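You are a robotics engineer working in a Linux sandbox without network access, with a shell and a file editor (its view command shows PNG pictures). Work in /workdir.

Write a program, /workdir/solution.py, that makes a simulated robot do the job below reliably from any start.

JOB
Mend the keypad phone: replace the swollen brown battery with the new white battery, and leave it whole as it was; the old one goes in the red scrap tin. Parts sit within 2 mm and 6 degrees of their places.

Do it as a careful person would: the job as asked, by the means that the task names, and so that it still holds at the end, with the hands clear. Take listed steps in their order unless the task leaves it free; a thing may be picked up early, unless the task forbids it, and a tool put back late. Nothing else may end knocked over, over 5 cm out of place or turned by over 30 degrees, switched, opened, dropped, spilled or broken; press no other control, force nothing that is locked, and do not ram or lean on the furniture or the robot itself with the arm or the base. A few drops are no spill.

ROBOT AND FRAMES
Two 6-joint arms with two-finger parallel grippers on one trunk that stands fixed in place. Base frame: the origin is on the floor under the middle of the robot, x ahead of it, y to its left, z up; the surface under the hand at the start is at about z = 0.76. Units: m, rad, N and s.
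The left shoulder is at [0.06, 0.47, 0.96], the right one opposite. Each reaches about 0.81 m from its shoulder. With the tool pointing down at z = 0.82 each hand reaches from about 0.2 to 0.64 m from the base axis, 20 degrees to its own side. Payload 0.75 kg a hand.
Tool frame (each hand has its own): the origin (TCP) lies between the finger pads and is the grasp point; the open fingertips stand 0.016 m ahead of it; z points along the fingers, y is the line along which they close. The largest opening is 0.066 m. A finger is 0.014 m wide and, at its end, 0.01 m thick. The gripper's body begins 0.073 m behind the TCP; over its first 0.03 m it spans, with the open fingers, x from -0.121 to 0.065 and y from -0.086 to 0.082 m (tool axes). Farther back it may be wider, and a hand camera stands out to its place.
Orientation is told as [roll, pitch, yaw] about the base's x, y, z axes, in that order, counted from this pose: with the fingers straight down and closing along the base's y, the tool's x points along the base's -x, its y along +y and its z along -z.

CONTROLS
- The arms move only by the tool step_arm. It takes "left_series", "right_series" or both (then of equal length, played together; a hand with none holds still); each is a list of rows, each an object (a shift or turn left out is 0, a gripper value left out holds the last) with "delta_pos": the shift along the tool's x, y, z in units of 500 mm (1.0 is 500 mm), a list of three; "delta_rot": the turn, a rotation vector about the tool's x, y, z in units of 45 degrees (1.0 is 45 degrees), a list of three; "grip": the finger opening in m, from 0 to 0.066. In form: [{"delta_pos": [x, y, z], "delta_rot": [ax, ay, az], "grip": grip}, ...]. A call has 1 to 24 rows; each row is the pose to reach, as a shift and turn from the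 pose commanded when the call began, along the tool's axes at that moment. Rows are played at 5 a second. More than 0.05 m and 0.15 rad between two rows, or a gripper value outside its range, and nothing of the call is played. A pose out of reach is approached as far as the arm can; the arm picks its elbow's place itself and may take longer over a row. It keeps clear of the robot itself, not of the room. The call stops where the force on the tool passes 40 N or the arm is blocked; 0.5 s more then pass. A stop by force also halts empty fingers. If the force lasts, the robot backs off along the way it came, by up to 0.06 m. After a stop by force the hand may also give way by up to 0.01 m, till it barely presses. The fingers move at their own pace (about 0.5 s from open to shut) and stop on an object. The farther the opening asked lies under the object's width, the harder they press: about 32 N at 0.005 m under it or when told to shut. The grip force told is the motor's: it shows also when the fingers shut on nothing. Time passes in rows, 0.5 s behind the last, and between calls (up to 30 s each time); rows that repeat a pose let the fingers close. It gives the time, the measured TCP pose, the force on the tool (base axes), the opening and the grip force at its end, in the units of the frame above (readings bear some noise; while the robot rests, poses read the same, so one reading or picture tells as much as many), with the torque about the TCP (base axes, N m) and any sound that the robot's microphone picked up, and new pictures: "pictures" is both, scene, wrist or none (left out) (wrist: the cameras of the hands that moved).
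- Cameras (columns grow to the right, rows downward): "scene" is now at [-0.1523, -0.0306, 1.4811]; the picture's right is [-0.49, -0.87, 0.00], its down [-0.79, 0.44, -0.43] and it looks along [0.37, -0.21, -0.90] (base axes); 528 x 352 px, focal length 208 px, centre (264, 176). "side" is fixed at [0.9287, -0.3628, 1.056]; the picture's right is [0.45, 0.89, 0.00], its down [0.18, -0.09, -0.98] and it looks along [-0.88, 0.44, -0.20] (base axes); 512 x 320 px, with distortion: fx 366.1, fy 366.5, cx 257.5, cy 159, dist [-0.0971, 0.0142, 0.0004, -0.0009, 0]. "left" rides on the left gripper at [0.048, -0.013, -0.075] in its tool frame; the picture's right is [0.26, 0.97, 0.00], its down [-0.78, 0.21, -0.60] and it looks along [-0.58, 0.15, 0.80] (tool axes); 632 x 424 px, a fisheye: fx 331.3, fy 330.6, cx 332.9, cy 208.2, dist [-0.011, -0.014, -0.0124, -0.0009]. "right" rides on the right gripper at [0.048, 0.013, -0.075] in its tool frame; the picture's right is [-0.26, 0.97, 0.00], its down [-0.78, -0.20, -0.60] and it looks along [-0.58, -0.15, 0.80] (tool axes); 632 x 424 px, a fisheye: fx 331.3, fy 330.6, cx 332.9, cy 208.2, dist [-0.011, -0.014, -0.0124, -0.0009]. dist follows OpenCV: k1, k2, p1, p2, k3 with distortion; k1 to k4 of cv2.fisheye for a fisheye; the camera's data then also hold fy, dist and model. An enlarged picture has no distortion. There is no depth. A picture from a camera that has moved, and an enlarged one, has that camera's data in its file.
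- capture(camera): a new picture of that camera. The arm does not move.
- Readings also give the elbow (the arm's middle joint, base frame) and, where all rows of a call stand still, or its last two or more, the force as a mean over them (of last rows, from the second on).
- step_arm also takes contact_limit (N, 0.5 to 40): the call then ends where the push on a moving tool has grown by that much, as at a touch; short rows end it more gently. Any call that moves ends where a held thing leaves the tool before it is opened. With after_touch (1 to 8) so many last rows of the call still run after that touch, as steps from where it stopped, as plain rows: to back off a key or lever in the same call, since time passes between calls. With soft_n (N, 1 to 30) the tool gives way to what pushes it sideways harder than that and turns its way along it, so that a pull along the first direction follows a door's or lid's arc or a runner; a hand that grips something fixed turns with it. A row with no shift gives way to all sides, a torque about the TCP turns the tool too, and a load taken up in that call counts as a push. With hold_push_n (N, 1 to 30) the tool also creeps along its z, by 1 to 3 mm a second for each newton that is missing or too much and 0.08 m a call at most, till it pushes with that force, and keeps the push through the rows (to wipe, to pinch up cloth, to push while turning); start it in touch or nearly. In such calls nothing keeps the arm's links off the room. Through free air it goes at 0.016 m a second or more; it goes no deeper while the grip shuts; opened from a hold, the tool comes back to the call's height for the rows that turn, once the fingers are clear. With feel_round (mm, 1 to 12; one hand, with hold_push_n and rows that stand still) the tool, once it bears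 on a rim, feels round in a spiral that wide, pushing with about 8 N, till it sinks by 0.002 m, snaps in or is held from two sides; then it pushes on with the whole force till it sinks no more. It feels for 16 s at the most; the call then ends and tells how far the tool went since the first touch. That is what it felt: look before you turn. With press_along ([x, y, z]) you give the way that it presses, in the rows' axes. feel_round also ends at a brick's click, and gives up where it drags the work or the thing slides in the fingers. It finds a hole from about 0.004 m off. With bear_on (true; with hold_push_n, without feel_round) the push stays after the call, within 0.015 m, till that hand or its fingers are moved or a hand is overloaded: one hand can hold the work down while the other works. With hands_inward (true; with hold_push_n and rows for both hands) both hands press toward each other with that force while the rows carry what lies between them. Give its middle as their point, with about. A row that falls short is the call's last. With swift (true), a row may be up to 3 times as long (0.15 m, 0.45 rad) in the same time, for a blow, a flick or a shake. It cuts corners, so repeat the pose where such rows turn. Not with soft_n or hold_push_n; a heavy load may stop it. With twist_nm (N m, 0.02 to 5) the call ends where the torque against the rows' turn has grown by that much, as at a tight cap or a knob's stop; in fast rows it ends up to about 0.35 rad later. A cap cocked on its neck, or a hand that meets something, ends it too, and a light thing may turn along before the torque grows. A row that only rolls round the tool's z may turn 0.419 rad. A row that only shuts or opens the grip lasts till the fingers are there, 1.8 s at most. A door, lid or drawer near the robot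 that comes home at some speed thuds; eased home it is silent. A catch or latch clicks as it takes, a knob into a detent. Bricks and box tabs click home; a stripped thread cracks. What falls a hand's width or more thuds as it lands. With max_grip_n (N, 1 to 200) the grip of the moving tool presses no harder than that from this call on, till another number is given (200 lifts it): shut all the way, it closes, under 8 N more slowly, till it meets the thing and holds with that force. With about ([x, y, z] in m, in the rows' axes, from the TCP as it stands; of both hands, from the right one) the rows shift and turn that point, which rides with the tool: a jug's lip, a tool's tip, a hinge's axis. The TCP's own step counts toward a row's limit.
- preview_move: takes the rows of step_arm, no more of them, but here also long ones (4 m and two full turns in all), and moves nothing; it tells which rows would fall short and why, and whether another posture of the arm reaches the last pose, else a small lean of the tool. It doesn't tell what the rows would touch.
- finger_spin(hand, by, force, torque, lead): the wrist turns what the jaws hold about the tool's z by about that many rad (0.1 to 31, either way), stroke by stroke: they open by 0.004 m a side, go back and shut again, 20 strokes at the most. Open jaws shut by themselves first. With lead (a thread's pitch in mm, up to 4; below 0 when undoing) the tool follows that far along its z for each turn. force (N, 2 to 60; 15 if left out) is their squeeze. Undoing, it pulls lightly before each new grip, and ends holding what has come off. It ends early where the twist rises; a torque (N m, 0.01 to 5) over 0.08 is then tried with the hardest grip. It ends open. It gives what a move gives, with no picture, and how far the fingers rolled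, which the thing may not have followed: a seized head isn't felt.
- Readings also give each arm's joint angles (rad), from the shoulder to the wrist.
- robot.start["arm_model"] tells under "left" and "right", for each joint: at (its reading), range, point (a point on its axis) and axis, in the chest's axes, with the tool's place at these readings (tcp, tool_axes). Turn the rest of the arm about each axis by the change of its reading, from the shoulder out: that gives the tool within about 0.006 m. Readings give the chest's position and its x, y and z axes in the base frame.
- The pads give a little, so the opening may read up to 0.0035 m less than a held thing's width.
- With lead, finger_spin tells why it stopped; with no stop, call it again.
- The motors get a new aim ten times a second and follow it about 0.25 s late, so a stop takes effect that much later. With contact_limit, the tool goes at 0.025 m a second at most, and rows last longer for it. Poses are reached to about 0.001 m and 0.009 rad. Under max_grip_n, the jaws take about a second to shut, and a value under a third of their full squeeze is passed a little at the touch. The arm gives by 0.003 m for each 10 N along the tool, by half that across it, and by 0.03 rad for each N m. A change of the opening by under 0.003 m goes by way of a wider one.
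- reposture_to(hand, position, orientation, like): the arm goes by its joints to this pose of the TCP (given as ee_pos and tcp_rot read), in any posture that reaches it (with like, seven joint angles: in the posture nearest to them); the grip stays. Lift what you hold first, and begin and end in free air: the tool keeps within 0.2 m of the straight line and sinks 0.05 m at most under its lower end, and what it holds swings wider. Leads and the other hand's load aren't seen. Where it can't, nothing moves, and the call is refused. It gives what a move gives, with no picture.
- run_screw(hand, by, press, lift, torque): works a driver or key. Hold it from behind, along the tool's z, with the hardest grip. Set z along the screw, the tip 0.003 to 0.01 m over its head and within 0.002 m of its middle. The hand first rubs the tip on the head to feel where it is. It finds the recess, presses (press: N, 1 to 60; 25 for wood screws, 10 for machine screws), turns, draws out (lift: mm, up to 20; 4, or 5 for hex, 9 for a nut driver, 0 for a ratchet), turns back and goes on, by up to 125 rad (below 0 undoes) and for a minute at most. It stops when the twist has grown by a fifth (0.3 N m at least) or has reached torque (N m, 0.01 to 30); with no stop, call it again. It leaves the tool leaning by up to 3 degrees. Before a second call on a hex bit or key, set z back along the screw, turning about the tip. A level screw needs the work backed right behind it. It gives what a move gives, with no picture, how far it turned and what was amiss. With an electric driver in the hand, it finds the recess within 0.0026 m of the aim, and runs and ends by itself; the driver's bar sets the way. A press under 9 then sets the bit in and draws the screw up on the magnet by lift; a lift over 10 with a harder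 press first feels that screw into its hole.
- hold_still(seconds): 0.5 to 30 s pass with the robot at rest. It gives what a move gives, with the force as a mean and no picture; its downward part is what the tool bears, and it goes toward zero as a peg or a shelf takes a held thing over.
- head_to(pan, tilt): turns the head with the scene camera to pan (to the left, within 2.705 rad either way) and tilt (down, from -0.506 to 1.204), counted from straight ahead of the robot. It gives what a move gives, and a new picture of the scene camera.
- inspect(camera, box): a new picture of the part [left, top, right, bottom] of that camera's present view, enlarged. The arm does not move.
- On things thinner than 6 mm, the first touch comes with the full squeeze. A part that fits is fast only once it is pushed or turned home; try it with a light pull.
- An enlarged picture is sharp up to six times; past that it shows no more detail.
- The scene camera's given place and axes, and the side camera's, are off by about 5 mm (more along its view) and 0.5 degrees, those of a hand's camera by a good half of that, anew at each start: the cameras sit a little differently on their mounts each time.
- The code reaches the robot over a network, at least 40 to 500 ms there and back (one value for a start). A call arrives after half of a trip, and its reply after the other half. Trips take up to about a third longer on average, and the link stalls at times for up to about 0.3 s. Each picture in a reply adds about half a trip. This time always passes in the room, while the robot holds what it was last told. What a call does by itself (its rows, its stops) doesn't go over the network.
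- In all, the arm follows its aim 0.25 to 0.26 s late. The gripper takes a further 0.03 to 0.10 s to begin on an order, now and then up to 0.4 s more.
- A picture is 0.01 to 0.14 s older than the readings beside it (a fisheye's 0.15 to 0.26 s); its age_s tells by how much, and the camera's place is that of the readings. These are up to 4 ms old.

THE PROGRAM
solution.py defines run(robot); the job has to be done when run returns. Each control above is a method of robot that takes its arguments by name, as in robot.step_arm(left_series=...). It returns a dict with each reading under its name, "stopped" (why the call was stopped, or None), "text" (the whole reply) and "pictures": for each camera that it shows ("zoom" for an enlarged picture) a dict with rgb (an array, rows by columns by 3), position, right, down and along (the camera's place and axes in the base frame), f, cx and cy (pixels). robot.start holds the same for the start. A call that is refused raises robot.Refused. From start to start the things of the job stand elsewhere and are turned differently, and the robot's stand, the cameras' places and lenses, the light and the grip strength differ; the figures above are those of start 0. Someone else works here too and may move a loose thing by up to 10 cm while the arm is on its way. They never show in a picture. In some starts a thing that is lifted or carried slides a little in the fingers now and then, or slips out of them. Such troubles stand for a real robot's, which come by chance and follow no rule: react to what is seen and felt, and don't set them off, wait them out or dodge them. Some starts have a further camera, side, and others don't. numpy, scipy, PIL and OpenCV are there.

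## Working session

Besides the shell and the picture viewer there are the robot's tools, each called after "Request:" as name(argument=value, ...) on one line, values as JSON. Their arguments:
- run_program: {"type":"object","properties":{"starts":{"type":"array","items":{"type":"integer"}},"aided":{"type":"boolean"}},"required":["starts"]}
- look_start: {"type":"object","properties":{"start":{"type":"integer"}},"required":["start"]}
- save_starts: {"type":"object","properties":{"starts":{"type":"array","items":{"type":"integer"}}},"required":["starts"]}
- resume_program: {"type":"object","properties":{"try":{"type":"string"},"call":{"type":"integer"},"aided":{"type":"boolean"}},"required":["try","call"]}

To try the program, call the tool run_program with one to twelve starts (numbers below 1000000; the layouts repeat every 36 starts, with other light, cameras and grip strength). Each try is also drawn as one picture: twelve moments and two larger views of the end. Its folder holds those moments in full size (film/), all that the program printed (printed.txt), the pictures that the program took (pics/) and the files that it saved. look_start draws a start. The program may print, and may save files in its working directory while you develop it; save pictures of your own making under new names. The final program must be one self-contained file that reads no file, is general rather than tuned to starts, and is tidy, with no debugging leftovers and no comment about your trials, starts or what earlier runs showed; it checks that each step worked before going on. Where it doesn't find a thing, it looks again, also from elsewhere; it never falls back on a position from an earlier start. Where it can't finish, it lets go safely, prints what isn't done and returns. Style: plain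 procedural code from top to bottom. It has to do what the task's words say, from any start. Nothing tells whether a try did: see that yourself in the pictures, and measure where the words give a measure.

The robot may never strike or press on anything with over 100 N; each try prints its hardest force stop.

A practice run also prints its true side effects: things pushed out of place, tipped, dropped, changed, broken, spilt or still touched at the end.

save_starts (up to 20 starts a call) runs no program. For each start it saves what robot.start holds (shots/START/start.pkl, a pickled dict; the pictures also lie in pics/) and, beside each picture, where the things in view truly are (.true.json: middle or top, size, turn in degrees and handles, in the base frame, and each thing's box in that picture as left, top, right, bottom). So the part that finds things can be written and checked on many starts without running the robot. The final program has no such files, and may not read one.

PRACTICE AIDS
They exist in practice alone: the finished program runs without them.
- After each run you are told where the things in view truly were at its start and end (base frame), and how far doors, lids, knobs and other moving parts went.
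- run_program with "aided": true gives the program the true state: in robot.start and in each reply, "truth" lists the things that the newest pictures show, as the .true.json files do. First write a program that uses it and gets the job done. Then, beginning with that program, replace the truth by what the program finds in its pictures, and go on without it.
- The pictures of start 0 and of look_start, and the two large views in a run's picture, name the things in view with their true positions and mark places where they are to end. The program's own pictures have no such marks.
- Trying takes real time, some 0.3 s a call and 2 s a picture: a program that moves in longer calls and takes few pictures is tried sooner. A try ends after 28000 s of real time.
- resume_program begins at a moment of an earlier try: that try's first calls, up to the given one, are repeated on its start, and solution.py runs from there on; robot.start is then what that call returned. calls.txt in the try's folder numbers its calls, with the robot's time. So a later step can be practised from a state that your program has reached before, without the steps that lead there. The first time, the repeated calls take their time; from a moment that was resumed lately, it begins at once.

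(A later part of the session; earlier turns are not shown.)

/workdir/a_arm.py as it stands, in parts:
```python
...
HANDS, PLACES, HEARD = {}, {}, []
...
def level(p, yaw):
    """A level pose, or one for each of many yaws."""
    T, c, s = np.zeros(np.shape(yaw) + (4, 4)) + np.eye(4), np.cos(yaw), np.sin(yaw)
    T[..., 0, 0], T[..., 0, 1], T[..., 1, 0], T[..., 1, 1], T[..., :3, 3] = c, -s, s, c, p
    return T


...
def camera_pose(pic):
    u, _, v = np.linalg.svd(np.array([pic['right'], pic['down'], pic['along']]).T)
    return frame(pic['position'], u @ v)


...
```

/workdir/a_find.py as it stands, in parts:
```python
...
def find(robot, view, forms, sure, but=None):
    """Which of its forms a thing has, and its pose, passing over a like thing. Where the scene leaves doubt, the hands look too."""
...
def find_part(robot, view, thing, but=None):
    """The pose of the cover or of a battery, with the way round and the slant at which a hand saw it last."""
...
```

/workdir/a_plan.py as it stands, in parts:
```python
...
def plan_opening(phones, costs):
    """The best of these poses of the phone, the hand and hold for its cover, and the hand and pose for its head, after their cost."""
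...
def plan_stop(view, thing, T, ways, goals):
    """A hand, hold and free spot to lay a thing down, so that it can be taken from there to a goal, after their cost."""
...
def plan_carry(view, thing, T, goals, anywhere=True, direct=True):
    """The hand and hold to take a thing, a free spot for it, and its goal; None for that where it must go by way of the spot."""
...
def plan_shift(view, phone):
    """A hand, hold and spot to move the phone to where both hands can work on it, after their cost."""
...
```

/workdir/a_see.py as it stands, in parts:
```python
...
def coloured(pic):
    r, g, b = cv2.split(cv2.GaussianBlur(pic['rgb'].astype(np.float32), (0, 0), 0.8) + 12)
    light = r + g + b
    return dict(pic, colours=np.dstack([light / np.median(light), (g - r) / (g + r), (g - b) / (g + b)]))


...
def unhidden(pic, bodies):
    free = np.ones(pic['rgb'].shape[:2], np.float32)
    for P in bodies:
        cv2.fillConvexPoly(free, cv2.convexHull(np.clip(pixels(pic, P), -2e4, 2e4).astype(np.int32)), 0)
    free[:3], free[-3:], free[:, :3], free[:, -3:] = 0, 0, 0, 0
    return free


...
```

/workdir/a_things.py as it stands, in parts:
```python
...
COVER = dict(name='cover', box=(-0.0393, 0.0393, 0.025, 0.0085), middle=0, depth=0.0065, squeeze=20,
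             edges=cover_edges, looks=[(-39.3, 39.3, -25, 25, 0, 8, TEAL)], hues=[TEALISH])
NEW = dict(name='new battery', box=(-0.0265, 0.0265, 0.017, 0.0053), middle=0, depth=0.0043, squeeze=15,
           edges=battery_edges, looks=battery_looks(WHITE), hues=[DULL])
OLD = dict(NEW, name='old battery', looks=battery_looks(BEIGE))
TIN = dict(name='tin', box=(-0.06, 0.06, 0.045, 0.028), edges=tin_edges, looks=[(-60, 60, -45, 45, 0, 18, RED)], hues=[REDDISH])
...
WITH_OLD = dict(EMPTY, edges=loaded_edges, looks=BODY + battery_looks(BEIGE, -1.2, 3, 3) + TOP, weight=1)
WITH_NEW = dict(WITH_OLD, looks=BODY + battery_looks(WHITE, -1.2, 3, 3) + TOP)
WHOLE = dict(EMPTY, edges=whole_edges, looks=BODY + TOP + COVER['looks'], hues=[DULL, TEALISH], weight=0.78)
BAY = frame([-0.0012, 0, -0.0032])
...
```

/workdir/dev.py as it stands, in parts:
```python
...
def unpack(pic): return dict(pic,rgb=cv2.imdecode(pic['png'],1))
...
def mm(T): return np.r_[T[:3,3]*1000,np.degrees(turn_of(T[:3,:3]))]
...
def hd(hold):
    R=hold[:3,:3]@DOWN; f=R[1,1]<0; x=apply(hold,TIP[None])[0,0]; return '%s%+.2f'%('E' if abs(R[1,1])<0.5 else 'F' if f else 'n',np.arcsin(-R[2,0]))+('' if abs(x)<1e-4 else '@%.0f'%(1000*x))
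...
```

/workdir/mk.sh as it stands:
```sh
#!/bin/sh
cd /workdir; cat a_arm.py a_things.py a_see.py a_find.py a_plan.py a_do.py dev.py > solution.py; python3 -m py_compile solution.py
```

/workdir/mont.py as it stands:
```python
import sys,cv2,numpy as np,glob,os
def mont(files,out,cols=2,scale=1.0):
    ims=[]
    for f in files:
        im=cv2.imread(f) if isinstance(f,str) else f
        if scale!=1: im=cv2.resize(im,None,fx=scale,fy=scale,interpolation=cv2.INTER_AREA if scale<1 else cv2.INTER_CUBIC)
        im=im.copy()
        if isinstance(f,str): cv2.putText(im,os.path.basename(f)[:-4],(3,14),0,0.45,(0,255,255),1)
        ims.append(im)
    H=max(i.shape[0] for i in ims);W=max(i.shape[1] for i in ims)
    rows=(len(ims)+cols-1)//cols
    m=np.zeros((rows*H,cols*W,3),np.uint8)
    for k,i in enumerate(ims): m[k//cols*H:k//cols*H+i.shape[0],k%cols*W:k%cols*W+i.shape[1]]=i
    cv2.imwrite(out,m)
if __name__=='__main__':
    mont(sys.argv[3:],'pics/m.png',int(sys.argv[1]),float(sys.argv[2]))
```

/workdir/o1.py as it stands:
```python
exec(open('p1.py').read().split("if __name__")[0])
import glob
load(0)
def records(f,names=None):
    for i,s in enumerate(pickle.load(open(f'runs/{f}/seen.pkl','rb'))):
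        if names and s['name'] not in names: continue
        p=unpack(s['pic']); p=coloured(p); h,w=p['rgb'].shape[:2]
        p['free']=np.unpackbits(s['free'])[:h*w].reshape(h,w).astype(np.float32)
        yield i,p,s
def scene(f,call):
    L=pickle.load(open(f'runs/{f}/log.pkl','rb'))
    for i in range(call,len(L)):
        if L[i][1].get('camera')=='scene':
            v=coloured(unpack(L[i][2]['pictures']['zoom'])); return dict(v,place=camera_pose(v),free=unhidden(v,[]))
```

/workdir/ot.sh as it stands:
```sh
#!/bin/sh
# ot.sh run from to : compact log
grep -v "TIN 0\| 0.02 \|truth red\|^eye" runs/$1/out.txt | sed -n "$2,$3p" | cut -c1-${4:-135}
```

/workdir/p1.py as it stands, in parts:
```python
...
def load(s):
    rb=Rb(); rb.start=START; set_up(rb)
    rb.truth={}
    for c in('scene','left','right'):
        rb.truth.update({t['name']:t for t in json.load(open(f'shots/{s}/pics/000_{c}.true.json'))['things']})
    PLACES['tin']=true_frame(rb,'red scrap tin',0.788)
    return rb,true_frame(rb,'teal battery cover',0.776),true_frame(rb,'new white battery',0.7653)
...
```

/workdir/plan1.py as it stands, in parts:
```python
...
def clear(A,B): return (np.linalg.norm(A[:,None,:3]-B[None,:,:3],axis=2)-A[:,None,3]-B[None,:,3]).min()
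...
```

```bash
cd /workdir; export OMP_NUM_THREADS=1; cat > v4.py <<'E'
exec(open('o1.py').read())
OUT=sys.stdout
V=pickle.load(open('allviews.pkl','rb'))
def view_of(v):
    p=coloured(unpack(v['pic'])); return dict(p,place=camera_pose(p),free=unhidden(p,[]))
for v in V:
    if v['call']>8: continue
    PLACES.clear(); view=view_of(v); print('==',v['run']); t0=time.time()
    find(None,view,[TIN],0.4)
    form,phone=find(None,view,[WHOLE,WITH_OLD],0.55)
    N=find_part(None,view,NEW)
    print('t',time.time()-t0)
    c,*plan=plan_opening(phone[None],0); print('open',c)
    sh=plan_shift(view,phone); print('shift',sh[0],sh[1]['name'],hd(sh[2]),mm(sh[3])[[0,1,5]],mm(phone)[[0,1,5]],time.time()-t0)
    P=sh[3] if sh[0]+0.3<c else phone
    c,P,worker,hold,holder,lean=plan_opening(P[None],0)
    print('cover spot',mm(plan_stop(view,COVER,P,[(0,worker,hold)],P[None])[3]),time.time()-t0)
    tin=PLACES['tin']
    goals = np.array([tin @ level([x, 0, -0.0185], yaw) for x in (-0.012, 0, 0.012) for yaw in np.arange(16) * np.pi / 8])
    plan_carry(view,OLD,P@BAY,goals,False)
    plan_carry(view,NEW,N,(P@BAY)[None])
    plan_carry(view,WITH_NEW,P,phone[None],False)
    print(time.time()-t0)
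E
python3 v4.py 2>&1 | grep -v "spy"
```

```text
== 024_start18
t 8.033022165298462
open 100
shift 0.5230079602742941 right n-0.00 [320.  -0.  93.] [318.92  -9.04   3.  ] 9.203431606292725
cover spot [305.   90.  768.5   0.    0.   93. ] 9.617542505264282
   plan old battery stop 2.85 left n-0.00 [290.   75.   70.5] ('direct', np.float64(2.51), 'right', 'n-0.00')
   plan new battery stop 0.256 left n-0.00 [335. 165. -24.] ('direct', np.float64(0.17), 'left', 'n-0.00')
   plan phone stop 2.694 left n-0.00 [305.   75.   70.5] ('direct', np.float64(2.53), 'right', 'n-0.15')
11.571185827255249
== 031_start0
t 7.671492099761963
open 0.5616912064189061
shift 0.6264457295373028 right n-0.15 [425.  -45.   82.5] [420.94 -39.15 -30.  ] 8.978960752487183
cover spot [440.   60.  768.5   0.    0.   -7.5] 9.634570121765137
   plan old battery stop 2.131 right n-0.15 [ 500.  -165.    -7.5] ('direct', np.float64(1.81), 'right', 'n-0.15')
   plan new battery stop 0.789 right n-0.00 [ 500. -165.   69.] ('direct', np.float64(0.32), 'right', 'F+0.15')
   plan phone stop 0.449 right n-0.15 [410. -45.  15.] ('direct', np.float64(0.29), 'right', 'n-0.30')
12.822274923324585
== 031_start1
t 7.8447771072387695
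open 100
shift 0.4739910441344612 left n-0.00 [ 410.  105. -105.] [415.61 108.46 -15.  ] 9.134108781814575
cover spot [ 320.   150.   768.5    0.     0.  -127.5] 9.906795978546143
   plan old battery stop 2.769 left n-0.00 [335.   15.  -82.5] ('direct', np.float64(3.67), 'right', 'F-0.60')
   plan new battery stop 0.254 right n-0.00 [305.  -45.  136.5] ('direct', np.float64(1.52), 'right', 'F-0.60')
   plan phone stop 2.56 left n-0.00 [ 380.  105. -105.] ('direct', np.float64(2.5), 'left', 'n-0.00')
12.793618440628052
== 031_start5
t 8.235651969909668
open 2.7304978917269347
shift 0.48682803935124985 right n-0.15 [425. -60.  84.] [419.28 -61.07  -6.  ] 9.68094801902771
cover spot [ 350.  -150.   768.5    0.     0.   106.5] 10.423679113388062
   plan old battery stop 2.744 right n-0.15 [ 365.  -135.    61.5] ('direct', np.float64(2.52), 'right', 'n-0.15')
   plan new battery stop 0.503 left n-0.00 [350.   15.   22.5] ('direct', np.float64(204.22), 'left', 'n-0.00')
   plan phone stop 2.865 right n-0.15 [ 350.  -180.    61.5] ('direct', np.float64(2.54), 'right', 'n-0.15')
12.973608016967773
== 033_start12
t 8.523698806762695
open 100
shift 1.3874332027317369 right n-0.00 [410. -30.  69.] [ 460.28 -192.51   24.  ] 9.648591995239258
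cover spot [440.   -0.  768.5   0.    0.   69. ] 10.382025241851807
   plan old battery stop 0.075 right n-0.15 [410. -30.  69.] ('direct', np.float64(0.02), 'right', 'n-0.15')
   plan new battery stop 0.212 right n-0.15 [410. -30.  54.] ('direct', np.float64(0.02), 'right', 'n-0.15')
   plan phone stop 0.226 right n-0.15 [410.  -30.   46.5] ('direct', np.float64(0.06), 'right', 'n-0.15')
14.190791130065918
== 033_start13
t 7.3215086460113525
open 100
shift 0.9862770504558379 left n-0.30 [350.  -0. -93.] [496.79  70.3   -3.  ] 8.786890745162964
cover spot [350.  -15.  768.5   0.    0.  -93. ] 9.423820972442627
   plan old battery stop 0.146 right n+0.15 [335.  -30.  -70.5] ('direct', np.float64(0.13), 'right', 'n+0.15')
   plan new battery stop 0.191 left n-0.00 [335.   15.   -1.5] ('direct', np.float64(0.02), 'left', 'n-0.15')
   plan phone stop 0.354 right n-0.00 [350.  -0. -93.] ('direct', np.float64(0.2), 'left', 'n-0.30')
11.116979837417603
== 033_start2
t 7.861541986465454
open 100
shift 0.42748322379228865 right n-0.15 [380. -45. -36.] [390.26 -35.89   9.  ] 9.211140632629395
cover spot [290.  -45.  768.5   0.    0.  -58.5] 9.947131872177124
   plan old battery stop 2.689 right n-0.00 [290. -45. -36.] ('direct', np.float64(2.5), 'right', 'n-0.00')
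   plan new battery stop 0.663 left F-0.00 [290. -15.  96.] ('direct', np.float64(0.46), 'left', 'F+0.30')
   plan phone stop 2.622 right n-0.00 [335. -45. -36.] ('direct', np.float64(2.53), 'right', 'n-0.15')
15.205928087234497
== 033_start3
t 7.942315101623535
open 0.9563082180278009
shift 1.279583708015992 right n-0.15 [425.  -15.   76.5] [456.33 -52.33 -36.  ] 9.228517770767212
cover spot [440.   45.  768.5   0.    0.  -13.5] 9.675323247909546
   plan old battery stop 2.464 right n-0.15 [ 500. -210.  -36.] ('direct', np.float64(2.12), 'right', 'n-0.15')
   plan new battery stop 1.606 left n+0.30 [440.   45.   16.5] ('direct', np.float64(2.15), 'left', 'n-0.45')
   plan phone stop 1.825 right n-0.30 [410.  -0.  54.] ('direct', np.float64(1.38), 'right', 'n-0.30')
10.92906665802002
== 033_start4
t 6.807662010192871
open 52.3282772224571
shift 0.6138343124717183 right n-0.15 [365. -15.  90.] [398.79 -32.     0.  ] 7.950498342514038
cover spot [305.   30.  768.5   0.    0.   90. ] 8.520644664764404
   plan old battery stop 2.678 right n-0.15 [305.  -15.   67.5] ('direct', np.float64(2.52), 'right', 'n-0.15')
   plan new battery stop 0.23 left n-0.00 [305. 165.  72.] ('direct', np.float64(0.07), 'left', 'n+0.15')
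   plan phone stop 2.699 right n-0.15 [335. -15.  90.] ('direct', np.float64(2.61), 'right', 'n-0.15')
11.973779916763306
== 033_start6
t 7.011309623718262
open 100
shift 0.7301740236055401 right n-0.00 [395. -45. -42.] [336.34 -89.07   3.  ] 8.122959613800049
cover spot [365.  -15.  768.5   0.    0.  -19.5] 8.760181188583374
   plan old battery stop 2.764 right n-0.00 [305.  -15.  -19.5] ('direct', np.float64(2.52), 'right', 'n-0.00')
   plan new battery stop 0.274 left n-0.00 [275. -15.  -9.] ('direct', np.float64(0.17), 'left', 'n-0.30')
   plan phone stop 2.869 right n+0.15 [440.  -45.  -64.5] ('direct', np.float64(2.62), 'right', 'n+0.15')
12.506485939025879
```

```bash
cd /workdir; ./mk.sh; mkdir -p old/v3; cp a_*.py dev.py old/v3/
```

```text
(no output)
```

Request:
run_program(starts=[2,3,4,12], aided=true)

```text
start 2: the program ran to its end; ended at 618 s after 265 calls; force stops 0; side effects: none; picture: runs/034_start2/film.png
truly, at the start (base frame, m): black keypad phone middle [0.403, -0.037, 0.768], turned -81.0 degrees; new white battery middle [0.415, 0.163, 0.763], turned 50.0 degrees; teal battery cover middle [0.385, -0.04, 0.772], turned -81.0 degrees; tin top [0.338, -0.184, 0.764], turned -101.0 degrees; red scrap tin middle [0.338, -0.184, 0.774], turned -101.0 degrees; battery rest middle [0.31, 0.079, 0.766], turned -105.0 degrees; charging board middle [0.55, -0.01, 0.763], turned -86.0 degrees; power bank button middle [0.614, -0.145, 0.779], slid to -0.0 (shut 0.0, open 0.002); soldering iron power button middle [0.625, -0.215, 0.796], slid to -0.0 (shut 0.0, open 0.002); red opened phone middle [0.535, 0.32, 0.764], turned -90.0 degrees; cordless soldering iron middle [0.693, -0.215, 0.786], turned 0.0 degrees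; hot plate dial middle [0.685, 0.172, 0.788], turned to -50.0 degrees (shut -50.0, open 50.0); soldering iron rest middle [0.674, -0.215, 0.774], turned 0.0 degrees
truly, at the end (base frame, m): black keypad phone middle [0.405, -0.037, 0.768], turned -83.0 degrees; new white battery middle [0.386, -0.039, 0.77], turned -83.0 degrees; teal battery cover middle [0.387, -0.039, 0.772], turned -83.0 degrees; swollen brown battery middle [0.34, -0.183, 0.767], turned -169.0 degrees; tin top [0.338, -0.185, 0.764], turned -101.0 degrees; red scrap tin middle [0.338, -0.185, 0.774], turned -101.0 degrees; red opened phone middle [0.535, 0.32, 0.764], turned -90.0 degrees; battery rest middle [0.31, 0.079, 0.766], turned -105.0 degrees; soldering iron power button middle [0.625, -0.215, 0.796], slid to -0.0 (shut 0.0, open 0.002); power bank button middle [0.614, -0.145, 0.779], slid to -0.0 (shut 0.0, open 0.002); cordless soldering iron middle [0.693, -0.215, 0.786], turned 0.0 degrees; hot plate power button middle [0.693, 0.298, 0.791], slid to -0.0 (shut 0.0, open 0.002); gold back cover middle [0.68, 0.405, 0.763], turned -4.0 degrees
truly, parts that move: power bank button slides from 0 (shut) to 2 (open) mm: -0 at the start, -0 to -0 on the way, -0 at the end; soldering iron power button slides from 0 (shut) to 2 (open) mm: -0 at the start, -0 to -0 on the way, -0 at the end; hot plate dial turns from -50 (shut) to 50 (open) degrees: -50 at the start, -50 to -50 on the way, -50 at the end; hot plate power button slides from 0 (shut) to 2 (open) mm: -0 at the start, -0 to -0 on the way, -0 at the end; charger power button slides from 0 (shut) to 2 (open) mm: -0 at the start, -0 to -0 on the way, -0 at the end; charger lid turns from 0 (shut) to 105 (open) degrees: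 -0 at the start, -0 to -0 on the way, -0 at the end
Setback: the new battery is not where it was
The phone is mended.

start 3: the program ran to its end; ended at 509 s after 226 calls; force stops 0; side effects: none; picture: runs/034_start3/film.png
truly, at the start (base frame, m): black keypad phone middle [0.476, -0.069, 0.768], turned -125.0 degrees; new white battery middle [0.531, 0.109, 0.765], turned -51.0 degrees; teal battery cover middle [0.461, -0.058, 0.772], turned -125.0 degrees; tin top [0.384, -0.135, 0.764], turned 55.0 degrees; red scrap tin middle [0.384, -0.135, 0.774], turned 55.0 degrees; cordless soldering iron middle [0.62, -0.43, 0.786], turned -45.0 degrees; battery rest middle [0.557, 0.046, 0.766], turned -111.0 degrees; charging board middle [0.665, -0.184, 0.763], turned -131.0 degrees; soldering iron rest middle [0.607, -0.416, 0.774], turned -45.0 degrees
truly, at the end (base frame, m): black keypad phone middle [0.47, -0.065, 0.768], turned -125.0 degrees; new white battery middle [0.453, -0.054, 0.77], turned -125.0 degrees; teal battery cover middle [0.454, -0.054, 0.772], turned -125.0 degrees; swollen brown battery middle [0.388, -0.138, 0.767], turned -57.0 degrees; tin top [0.386, -0.141, 0.764], turned 55.0 degrees; red scrap tin middle [0.386, -0.141, 0.774], turned 55.0 degrees; cordless soldering iron middle [0.62, -0.43, 0.786], turned -45.0 degrees; power bank button middle [0.614, -0.325, 0.779], slid to -0.0 (shut 0.0, open 0.002); soldering iron rest middle [0.607, -0.416, 0.774], turned -45.0 degrees; wireless power bank middle [0.689, -0.364, 0.769], turned -135.0 degrees
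truly, parts that move: soldering iron power button slides from 0 (shut) to 2 (open) mm: -0 at the start, -0 to -0 on the way, -0 at the end; power bank button slides from 0 (shut) to 2 (open) mm: -0 at the start, -0 to -0 on the way, -0 at the end; charger lid turns from 0 (shut) to 105 (open) degrees: -0 at the start, -0 to -0 on the way, -0 at the end; hot plate dial turns from -50 (shut) to 50 (open) degrees: -50 at the start, -50 to -50 on the way, -50 at the end; charger power button slides from 0 (shut) to 2 (open) mm: -0 at the start, -0 to -0 on the way, -0 at the end
Setback: the left arm stopped short: stopped in row 10 (left hand): the held thing left the tool; the commanded pose is now the measured one
Setback: the fingers do not get down to the new battery
The phone is mended.

start 4: the program ran to its end; ended at 728 s after 312 calls; force stops 0; side effects: none; picture: runs/034_start4/film.png
truly, at the start (base frame, m): black keypad phone middle [0.426, -0.034, 0.768], turned -89.0 degrees; new white battery middle [0.38, 0.137, 0.766], turned -16.0 degrees; teal battery cover middle [0.408, -0.035, 0.772], turned -89.0 degrees; tin top [0.393, -0.138, 0.764], turned -97.0 degrees; red scrap tin middle [0.393, -0.138, 0.774], turned -97.0 degrees; battery rest middle [0.438, 0.132, 0.766], turned -75.0 degrees
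truly, at the end (base frame, m): black keypad phone middle [0.297, 0.0, 0.768], turned -15.0 degrees; new white battery middle [0.292, -0.02, 0.77], turned -15.0 degrees; teal battery cover middle [0.292, -0.018, 0.772], turned -16.0 degrees; swollen brown battery middle [0.392, -0.137, 0.767], turned -7.0 degrees; tin top [0.394, -0.138, 0.764], turned -97.0 degrees; red scrap tin middle [0.394, -0.138, 0.774], turned -97.0 degrees; battery rest middle [0.438, 0.132, 0.766], turned -75.0 degrees; red opened phone middle [0.585, 0.37, 0.764], turned -90.0 degrees
truly, parts that move: power bank button slides from 0 (shut) to 2 (open) mm: -0 at the start, -0 to -0 on the way, -0 at the end; charger power button slides from 0 (shut) to 2 (open) mm: -0 at the start, -0 to -0 on the way, -0 at the end; charger lid turns from 0 (shut) to 105 (open) degrees: -0 at the start, -0 to -0 on the way, -0 at the end; hot plate dial turns from -50 (shut) to 50 (open) degrees: -50 at the start, -50 to -50 on the way, -50 at the end; soldering iron power button slides from 0 (shut) to 2 (open) mm: -0 at the start, -0 to -0 on the way, -0 at the end
Setback: the cover does not go into its place
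The phone is mended.

start 12: the program ran to its end; ended at 627 s after 246 calls; force stops 0; side effects: none; picture: runs/034_start12/film.png
truly, at the start (base frame, m): black keypad phone middle [0.471, -0.179, 0.768], turned -64.0 degrees; new white battery middle [0.436, -0.1, 0.763], turned -38.0 degrees; teal battery cover middle [0.454, -0.187, 0.772], turned -64.0 degrees; tin top [0.31, -0.144, 0.764], turned -1.0 degrees; battery rest middle [0.318, 0.05, 0.766], turned -91.0 degrees; red scrap tin middle [0.31, -0.144, 0.774], turned -1.0 degrees; charging board middle [0.6, -0.01, 0.763], turned -86.0 degrees; power bank button middle [0.664, -0.145, 0.779], slid to -0.0 (shut 0.0, open 0.002); charger power button middle [0.727, -0.032, 0.785], slid to -0.0 (shut 0.0, open 0.002); soldering iron power button middle [0.675, -0.215, 0.796], slid to -0.0 (shut 0.0, open 0.002); red opened phone middle [0.585, 0.32, 0.764], turned -90.0 degrees
truly, at the end (base frame, m): black keypad phone middle [0.469, -0.175, 0.768], turned -60.0 degrees; new white battery middle [0.452, -0.185, 0.77], turned -59.0 degrees; teal battery cover middle [0.415, -0.053, 0.764], turned 16.0 degrees; swollen brown battery middle [0.308, -0.141, 0.767], turned -90.0 degrees; tin top [0.31, -0.144, 0.764], turned -1.0 degrees; red scrap tin middle [0.31, -0.144, 0.774], turned -1.0 degrees; red opened phone middle [0.585, 0.32, 0.764], turned -90.0 degrees; battery rest middle [0.318, 0.05, 0.766], turned -91.0 degrees; soldering iron power button middle [0.675, -0.215, 0.796], slid to -0.0 (shut 0.0, open 0.002)
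truly, parts that move: power bank button slides from 0 (shut) to 2 (open) mm: -0 at the start, -0 to -0 on the way, -0 at the end; charger power button slides from 0 (shut) to 2 (open) mm: -0 at the start, -0 to -0 on the way, -0 at the end; soldering iron power button slides from 0 (shut) to 2 (open) mm: -0 at the start, -0 to -0 on the way, -0 at the end; charger lid turns from 0 (shut) to 105 (open) degrees: -0 at the start, -0 to -0 on the way, -0 at the end; hot plate dial turns from -50 (shut) to 50 (open) degrees: -50 at the start, -50 to -50 on the way, -50 at the end
Setback: the cover is out of reach
Setback: the cover is out of reach
Setback: the cover is out of reach
Setback: the cover is out of reach
Setback: the cover is out of reach
Setback: the cover is out of reach
Setback: the cover is out of reach
Setback: the cover is out of reach
Setback: the cover is out of reach
Setback: the cover is out of reach
Setback: the cover is out of reach
Setback: the cover is out of reach
Setback: the cover is out of reach
Setback: the cover is out of reach
Setback: the cover is out of reach
Not done: closing the cover
```

```bash
cd /workdir; wc -l runs/034_start*/out.txt; grep -n "^[a-zS]\|plan\|truth black\|call .* step_arm" runs/034_start4/out.txt | cut -c1-170
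```

```text
  494 runs/034_start12/out.txt
  307 runs/034_start2/out.txt
  290 runs/034_start3/out.txt
  360 runs/034_start4/out.txt
 1451 total
1:open_phone call 0
2:eye left [-0.86 -2.05 -1.57 -0.   -0.03  0.02] 1.0
3:eye right [ 0.89 -4.25 -4.91  0.02 -0.02 -0.02] 1.0
4:      truth black keypad phone [0.426, -0.034, 0.768] 1.0 0
14:   plan opening 52.312
15:   plan shift 0.611 [365. -15.  90.]
27:open_phone call 32
28:      truth black keypad phone [0.375, 0.002, 0.768] 94.0 0
38:   plan opening 0.357
56:   call 58 step_arm heard: pop
59:open_phone call 71
60:      truth black keypad phone [0.374, 0.002, 0.768] 93.0 0
73:scrap_old_battery call 76
74:      truth black keypad phone [0.374, 0.002, 0.768] 93.0 0
87:   plan old battery stop 1.852 right n-0.15 [290. -30.  93.] ('direct', np.float64(1.69), 'right', 'n-0.15')
106:scrap_old_battery call 101
107:      truth black keypad phone [0.374, 0.002, 0.768] 93.0 0
122:fit_new_battery call 106
123:      truth black keypad phone [0.374, 0.002, 0.768] 93.0 0
136:   plan new battery stop 0.253 left n-0.00 [335. 210.  72.] ('direct', np.float64(0.08), 'left', 'n+0.15')
158:fit_new_battery call 130
159:      truth black keypad phone [0.375, 0.002, 0.768] 93.0 0
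176:   plan phone stop 1.025 right n-0.15@15 [365.  -15.   70.5] ('direct', np.float64(0.95), 'right', 'n-0.15@15')
187:fit_new_battery call 160
188:      truth black keypad phone [0.425, -0.031, 0.768] 3.0 0
203:close_phone call 168
204:      truth black keypad phone [0.425, -0.031, 0.768] 3.0 0
217:   plan cover stop 0.801 left n+0.15 [290.  -15.   73.5] ('direct', np.float64(0.87), 'left', 'F+0.45')
268:SETBACK the cover does not go into its place
269:close_phone call 215
271:      truth black keypad phone [0.428, -0.034, 0.768] 3.0 0
284:   plan cover stop 0.651 left n+0.15 [290.   -30.    72.54] ('direct', np.float64(0.34), 'right', 'F+0.30')
301:   call 253 step_arm heard: snap
305:close_phone call 255
306:      truth black keypad phone [0.428, -0.034, 0.768] 3.0 0
325:   plan cover stop 0.89 right n-0.00 [290.  -15.   70.5]
335:close_phone call 291
336:      truth black keypad phone [0.298, 0.0, 0.768] 75.0 0
```

View /workdir/runs/034_start4/film.png

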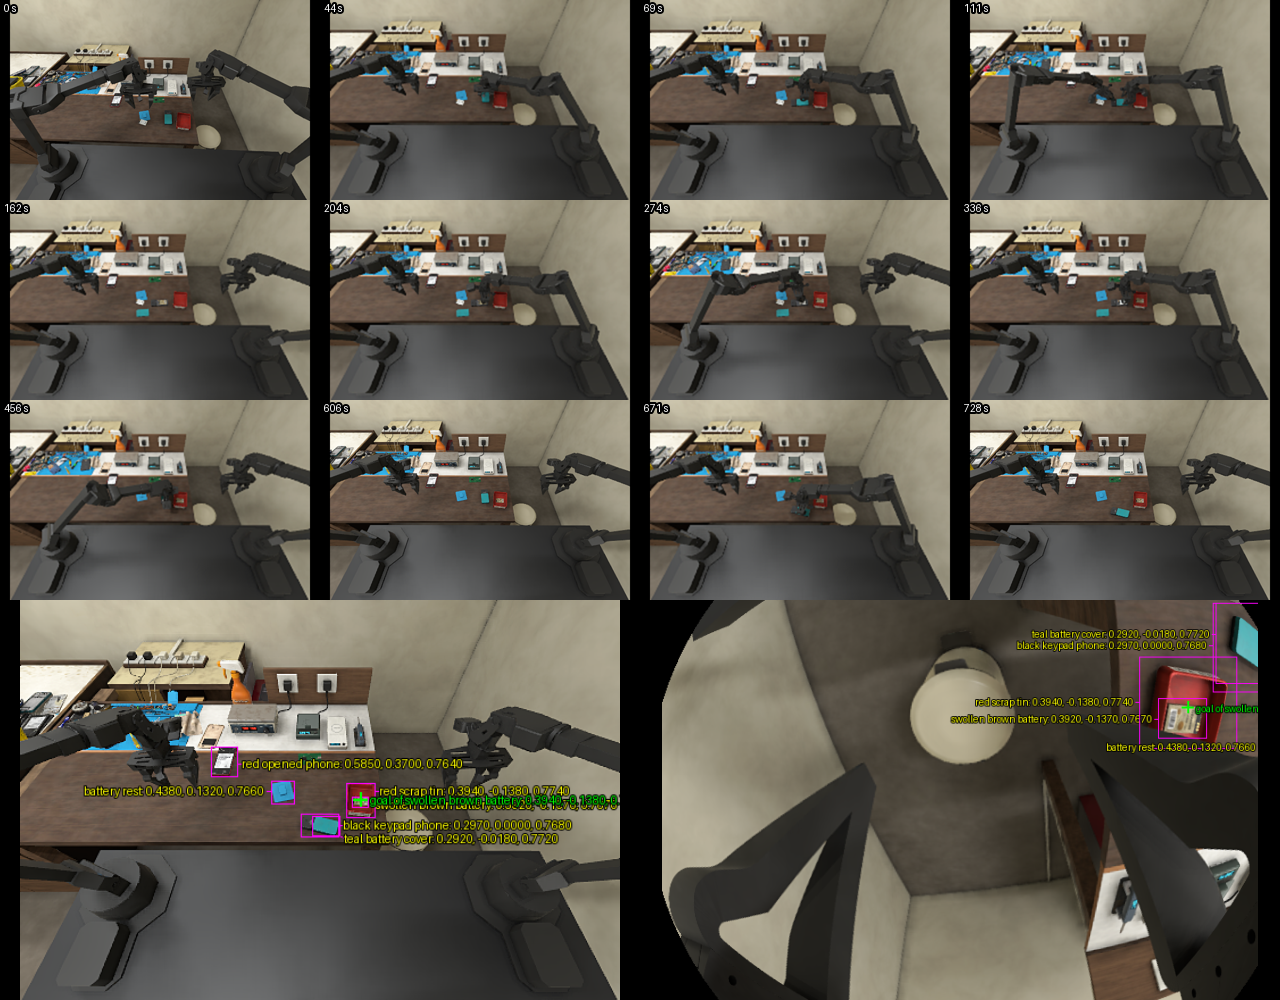

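```bash
cd /workdir; ./ot.sh 034_start4 170 330 150
```

```text
   seen 67 call 193 COVER 1.0 d [ 0.   -0.01  0.04  0.1  -0.01  0.  ]
   seen 68 call 193 WITH_NEW 0.987 d [ 0.3   0.91  0.27  0.09 -0.04  0.12]
   close left (0.025500000000000002, 0.0115) [ 0.33 -0.11  0.49  0.2  -0.05 -0.  ]
   seen 69 call 195 COVER 1.0 d [-0.11  0.    0.14 -0.05 -2.86 -0.02]
   seen 70 call 195 WITH_NEW 1.0 d [ 0.56 -1.86  0.51 -0.07 -0.07 -0.05]
   seated [ 2.47 -0.55  6.55 -0.62 -3.34 -0.03]
   seen 71 call 197 COVER 1.0 d [-0.02  0.   -0.    0.05 -0.2  -0.02]
   seen 72 call 197 WITH_NEW 0.987 d [ 0.61  1.41 -0.94  0.11  0.    0.2 ]
   close left (0.025500000000000002, 0.0115) [ 1.67  0.68 -0.89  0.13 -0.2  -0.12]
   seen 73 call 199 COVER 0.99 d [-0.   -0.01  0.   -0.01 -0.    0.01]
   seen 74 call 199 WITH_NEW 1.0 d [-0.66 -0.79  0.5  -0.04 -0.05 -0.14]
   close left (0.025500000000000002, 0.0115) [-0.56  0.1   0.38 -0.18  0.    0.06]
   seen 75 call 201 COVER 1.0 d [ 0.06 -0.    0.16  0.18  0.01 -0.04]
   seen 76 call 201 WITH_NEW 1.0 d [ 0.85 -0.52 -0.58  0.11  0.1   0.07]
   seated [-0.26 -1.23  3.43 -0.54 -0.15  0.23]
   seen 78 call 203 WITH_NEW 1.0 d [ 0.6   1.23 -0.28  0.06  0.03  0.17]
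   close left (0.025500000000000002, 0.0115) [-0.39 -2.49  2.22 -0.42  0.13  0.09]
   seen 80 call 205 WITH_NEW 1.0 d [ 0.27 -0.71  0.51 -0.04 -0.07 -0.05]
   close left (0.025500000000000002, 0.0115) [ 0.62  0.61 -0.77 -0.04 -0.05  0.12]
   seen 81 call 207 COVER 0.99 d [-0.12 -0.    0.17  0.06 -2.7   0.01]
   seen 82 call 207 WITH_NEW 1.0 d [ 0.38 -1.01 -0.29 -0.    0.03 -0.06]
   seated [ 2.17 -1.11  5.48 -0.53 -3.47  0.17]
   seen 83 call 209 COVER 0.949 d [ 0.11 -0.01  0.07  0.23 -0.02 -0.03]
   seen 84 call 209 WITH_NEW 1.0 d [ 0.5   0.63 -0.47  0.05  0.04  0.04]
   close left (0.025500000000000002, 0.0115) [-2.05 -0.52 -3.51  0.37  0.21 -0.28]
   seen 85 call 211 COVER 1.0 d [-0.09  0.03 -0.19 -0.22  0.01  0.05]
   seen 86 call 211 WITH_NEW 1.0 d [-0.    0.9  -0.54  0.07  0.04  0.05]
   close left (0.025500000000000002, 0.0115) [ 1.03 -1.47  3.73 -0.48 -0.21 -0.02]
   seen 87 call 213 COVER 1.0 d [ 0.   -0.04  0.12  0.13 -0.09 -0.02]
   close left (0.025500000000000002, 0.0115) [-0.19  1.37 -3.24  0.07 -0.07  0.05]
   seen 89 call 215 COVER 1.0 d [ 0.01  0.04 -0.17 -0.18  0.12  0.03]
SETBACK the cover does not go into its place
close_phone call 215
   lags [-1.57 -1.45 -1.7  -0.07 -3.21 -1.43 -2.3  -1.27  3.24] height -2.066
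      truth black keypad phone [0.428, -0.034, 0.768] 3.0 0
      truth new white battery [0.408, -0.035, 0.77] 3.0 0
      truth teal battery cover [0.364, 0.06, 0.764] 27.0 0
      truth swollen brown battery [0.392, -0.137, 0.767] 83.0 0
   spy WITH_NEW 0.28 0.881 [399.85 -33.04   3.  ]
   spy WHOLE 0.28 0.876 [351.44  59.69  27.  ]
   spy COVER 0.28 0.934 [356.35  61.08  27.  ]
   plan cover stop 0.651 left n+0.15 [290.   -30.    72.54] ('direct', np.float64(0.34), 'right', 'F+0.30')
   seen 91 call 235 WITH_NEW 0.958 d [ 8.82  0.45  1.6   0.89  0.22 -3.32]
   seen 92 call 237 COVER 0.935 d [ 7.9  -1.24  0.99  3.12  5.51 -4.74]
   seen 93 call 239 COVER 0.96 d [-0.31 -0.82 -0.61 -0.33  0.55 -0.24]
   close right 0.028 [ 2.81  0.8   4.24  0.39 -0.48  0.37]
   seen 94 call 241 COVER 0.968 d [-0.06  0.44 -0.43 -0.12  0.12  0.1 ]
   close right 0.014 [ 1.82 -0.97  2.45  0.11 -0.16 -0.28]
   close right 0 [ 0.33  0.95 -0.14  0.4   0.18 -0.28]
   seen 96 call 246 COVER 1.0 d [-0.72  0.09  0.11 -1.21  0.15 -0.24]
   seen 97 call 248 COVER 0.901 d [ 0.06  0.15 -0.1  -0.31  0.57  0.12]
   seen 98 call 250 COVER 0.909 d [-0.08 -0.26  0.35  0.25 -0.51 -0.1 ]
   seen 99 call 250 WITH_NEW 1.0 d [ 0.67 -0.27 -0.49  0.07  0.01  0.06]
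   close right (0.025500000000000002, 0.0115) [ 0.64  0.33  3.58  0.43 -0.84 -0.25]
   seen 100 call 252 COVER 0.889 d [ 0.07 -0.03  0.11  0.03  0.05 -0.02]
   seen 101 call 252 WITH_NEW 1.0 d [ 0.32 -0.68 -0.54  0.06  0.05 -0.03]
   close right (0.025500000000000002, 0.0115) [-0.78  0.74 -0.54 -0.08 -0.05  0.35]
   call 253 step_arm heard: snap
   seen 102 call 254 COVER 0.908 d [ 0.01  0.    0.09  0.01 -0.1  -0.05]
   seen 103 call 254 WITH_NEW 1.0 d [-0.31  0.22  0.29 -0.12 -0.01  0.24]
   seated [ 0.4  -0.14 -0.04 -0.04 -0.16 -0.18]
close_phone call 255
      truth black keypad phone [0.428, -0.034, 0.768] 3.0 0
      truth new white battery [0.408, -0.035, 0.77] 3.0 0
      truth teal battery cover [0.409, -0.035, 0.772] 3.0 0
      truth swollen brown battery [0.392, -0.137, 0.767] 83.0 0
   spy WITH_NEW 0.28 0.565 [ 380.93 -131.29   84.  ]
   spy WHOLE 0.28 0.906 [400.69 -32.99   3.  ]
   spy COVER 0.28 0.953 [ 405.46  -33.8  -177.  ]
   seen 104 call 264 COVER 0.984 d [ 8.15 -0.7   0.99  1.14  0.   -4.11]
   seen 105 call 265 other 0.533 d [-0.06 -0.05 -1.17 -0.07  0.09  0.17]
   seen 106 call 265 other 0.944 d [-0.15 -0.14  0.35 -0.16  0.04 -0.16]
   sits [-0.15 -0.14  0.35 -0.16  0.04 -0.16] 0.533 0.944
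   spy COVER 0.28 0.953 [ 405.46  -33.8  -177.  ]
   plan cover stop 0.89 right n-0.00 [290.  -15.   70.5]
   seen 107 call 271 COVER 0.984 d [ 2.91  0.31  8.51 -1.9   0.53 -4.  ]
   seen 108 call 273 COVER 1.0 d [ 0.2   0.4  -0.26  0.18 -0.39 -0.08]
   close right 0.028 [-1.24  0.41 -1.64 -0.59  0.54 -0.2 ]
   close right 0.014 [-0.39  0.39 -2.33 -0.13  0.31 -0.24]
   seen 110 call 277 COVER 0.983 d [ 0.28  0.89  0.87  0.22 -0.05 -0.01]
   close right 0 [ 0.55  0.16 -0.45  0.   -0.11 -0.05]
   seen 111 call 280 COVER 0.959 d [-0.29  0.01  0.33  0.08  0.17 -0.13]
   lags [-0.66 -0.19  0.24  0.16  0.98  2.43  1.35  2.8   7.82] height 0.67
close_phone call 291
      truth black keypad phone [0.298, 0.0, 0.768] 75.0 0
      truth new white battery [0.292, -0.019, 0.77] 75.0 0
      truth teal battery cover [0.293, -0.018, 0.772] 74.0 0
      truth swollen brown battery [0.392, -0.137, 0.767] 83.0 0
   spy WITH_NEW 0.28 0.534 [ 380.72 -131.41   81.  ]
   spy WHOLE 0.28 0.937 [287.25 -16.33  75.  ]
   spy COVER 0.28 0.962 [ 290.44  -15.31 -105.  ]
   seen 112 call 298 COVER 0.952 d [ 1.51 -5.19  2.07 -0.28 -0.3  -4.3 ]
   seen 113 call 299 other 0.991 d [ 0.25 -0.04 -1.62 -0.14  0.23  0.02]
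   seen 114 call 299 other 0.96 d [-0.51  0.08  1.04  0.09 -0.22 -0.03]
   sits [-0.51  0.08  1.04  0.09 -0.22 -0.03] 0.991 0.96
   seen 115 call 302 WHOLE 0.933 d [ 0.88  0.08 -0.24  0.01 -0.07 -0.12]
   close right (0.04, 0.026) [-1.08 -1.71  1.24  0.   -0.01  0.28]
   seen 116 call 304 WHOLE 0.917 d [-0.31  0.16  0.03 -0.   -0.02 -0.  ]
   close right 0.013 [-0.74 -0.66 -0.01 -0.2   0.12  0.01]
   press 10 [-6.7   0.31  0.18 -0.01  8.6   0.13] [3.9, 8.2, 17.0]
   seen 117 call 309 other 0.991 d [-0.    0.06 -0.95 -0.1   0.26  0.17]
   seen 118 call 309 other 0.968 d [-0.6   0.05  1.04  0.15 -0.2  -0.04]
   sits [-0.6   0.05  1.04  0.15 -0.2  -0.04] 0.991 0.968
```

```bash
cd /workdir; python3 mont.py 2 0.8 runs/034_start4/seen104.jpg runs/034_start4/seen105.jpg runs/034_start4/seen070.jpg runs/034_start4/seen082.jpg
```

```text
(no output)
```

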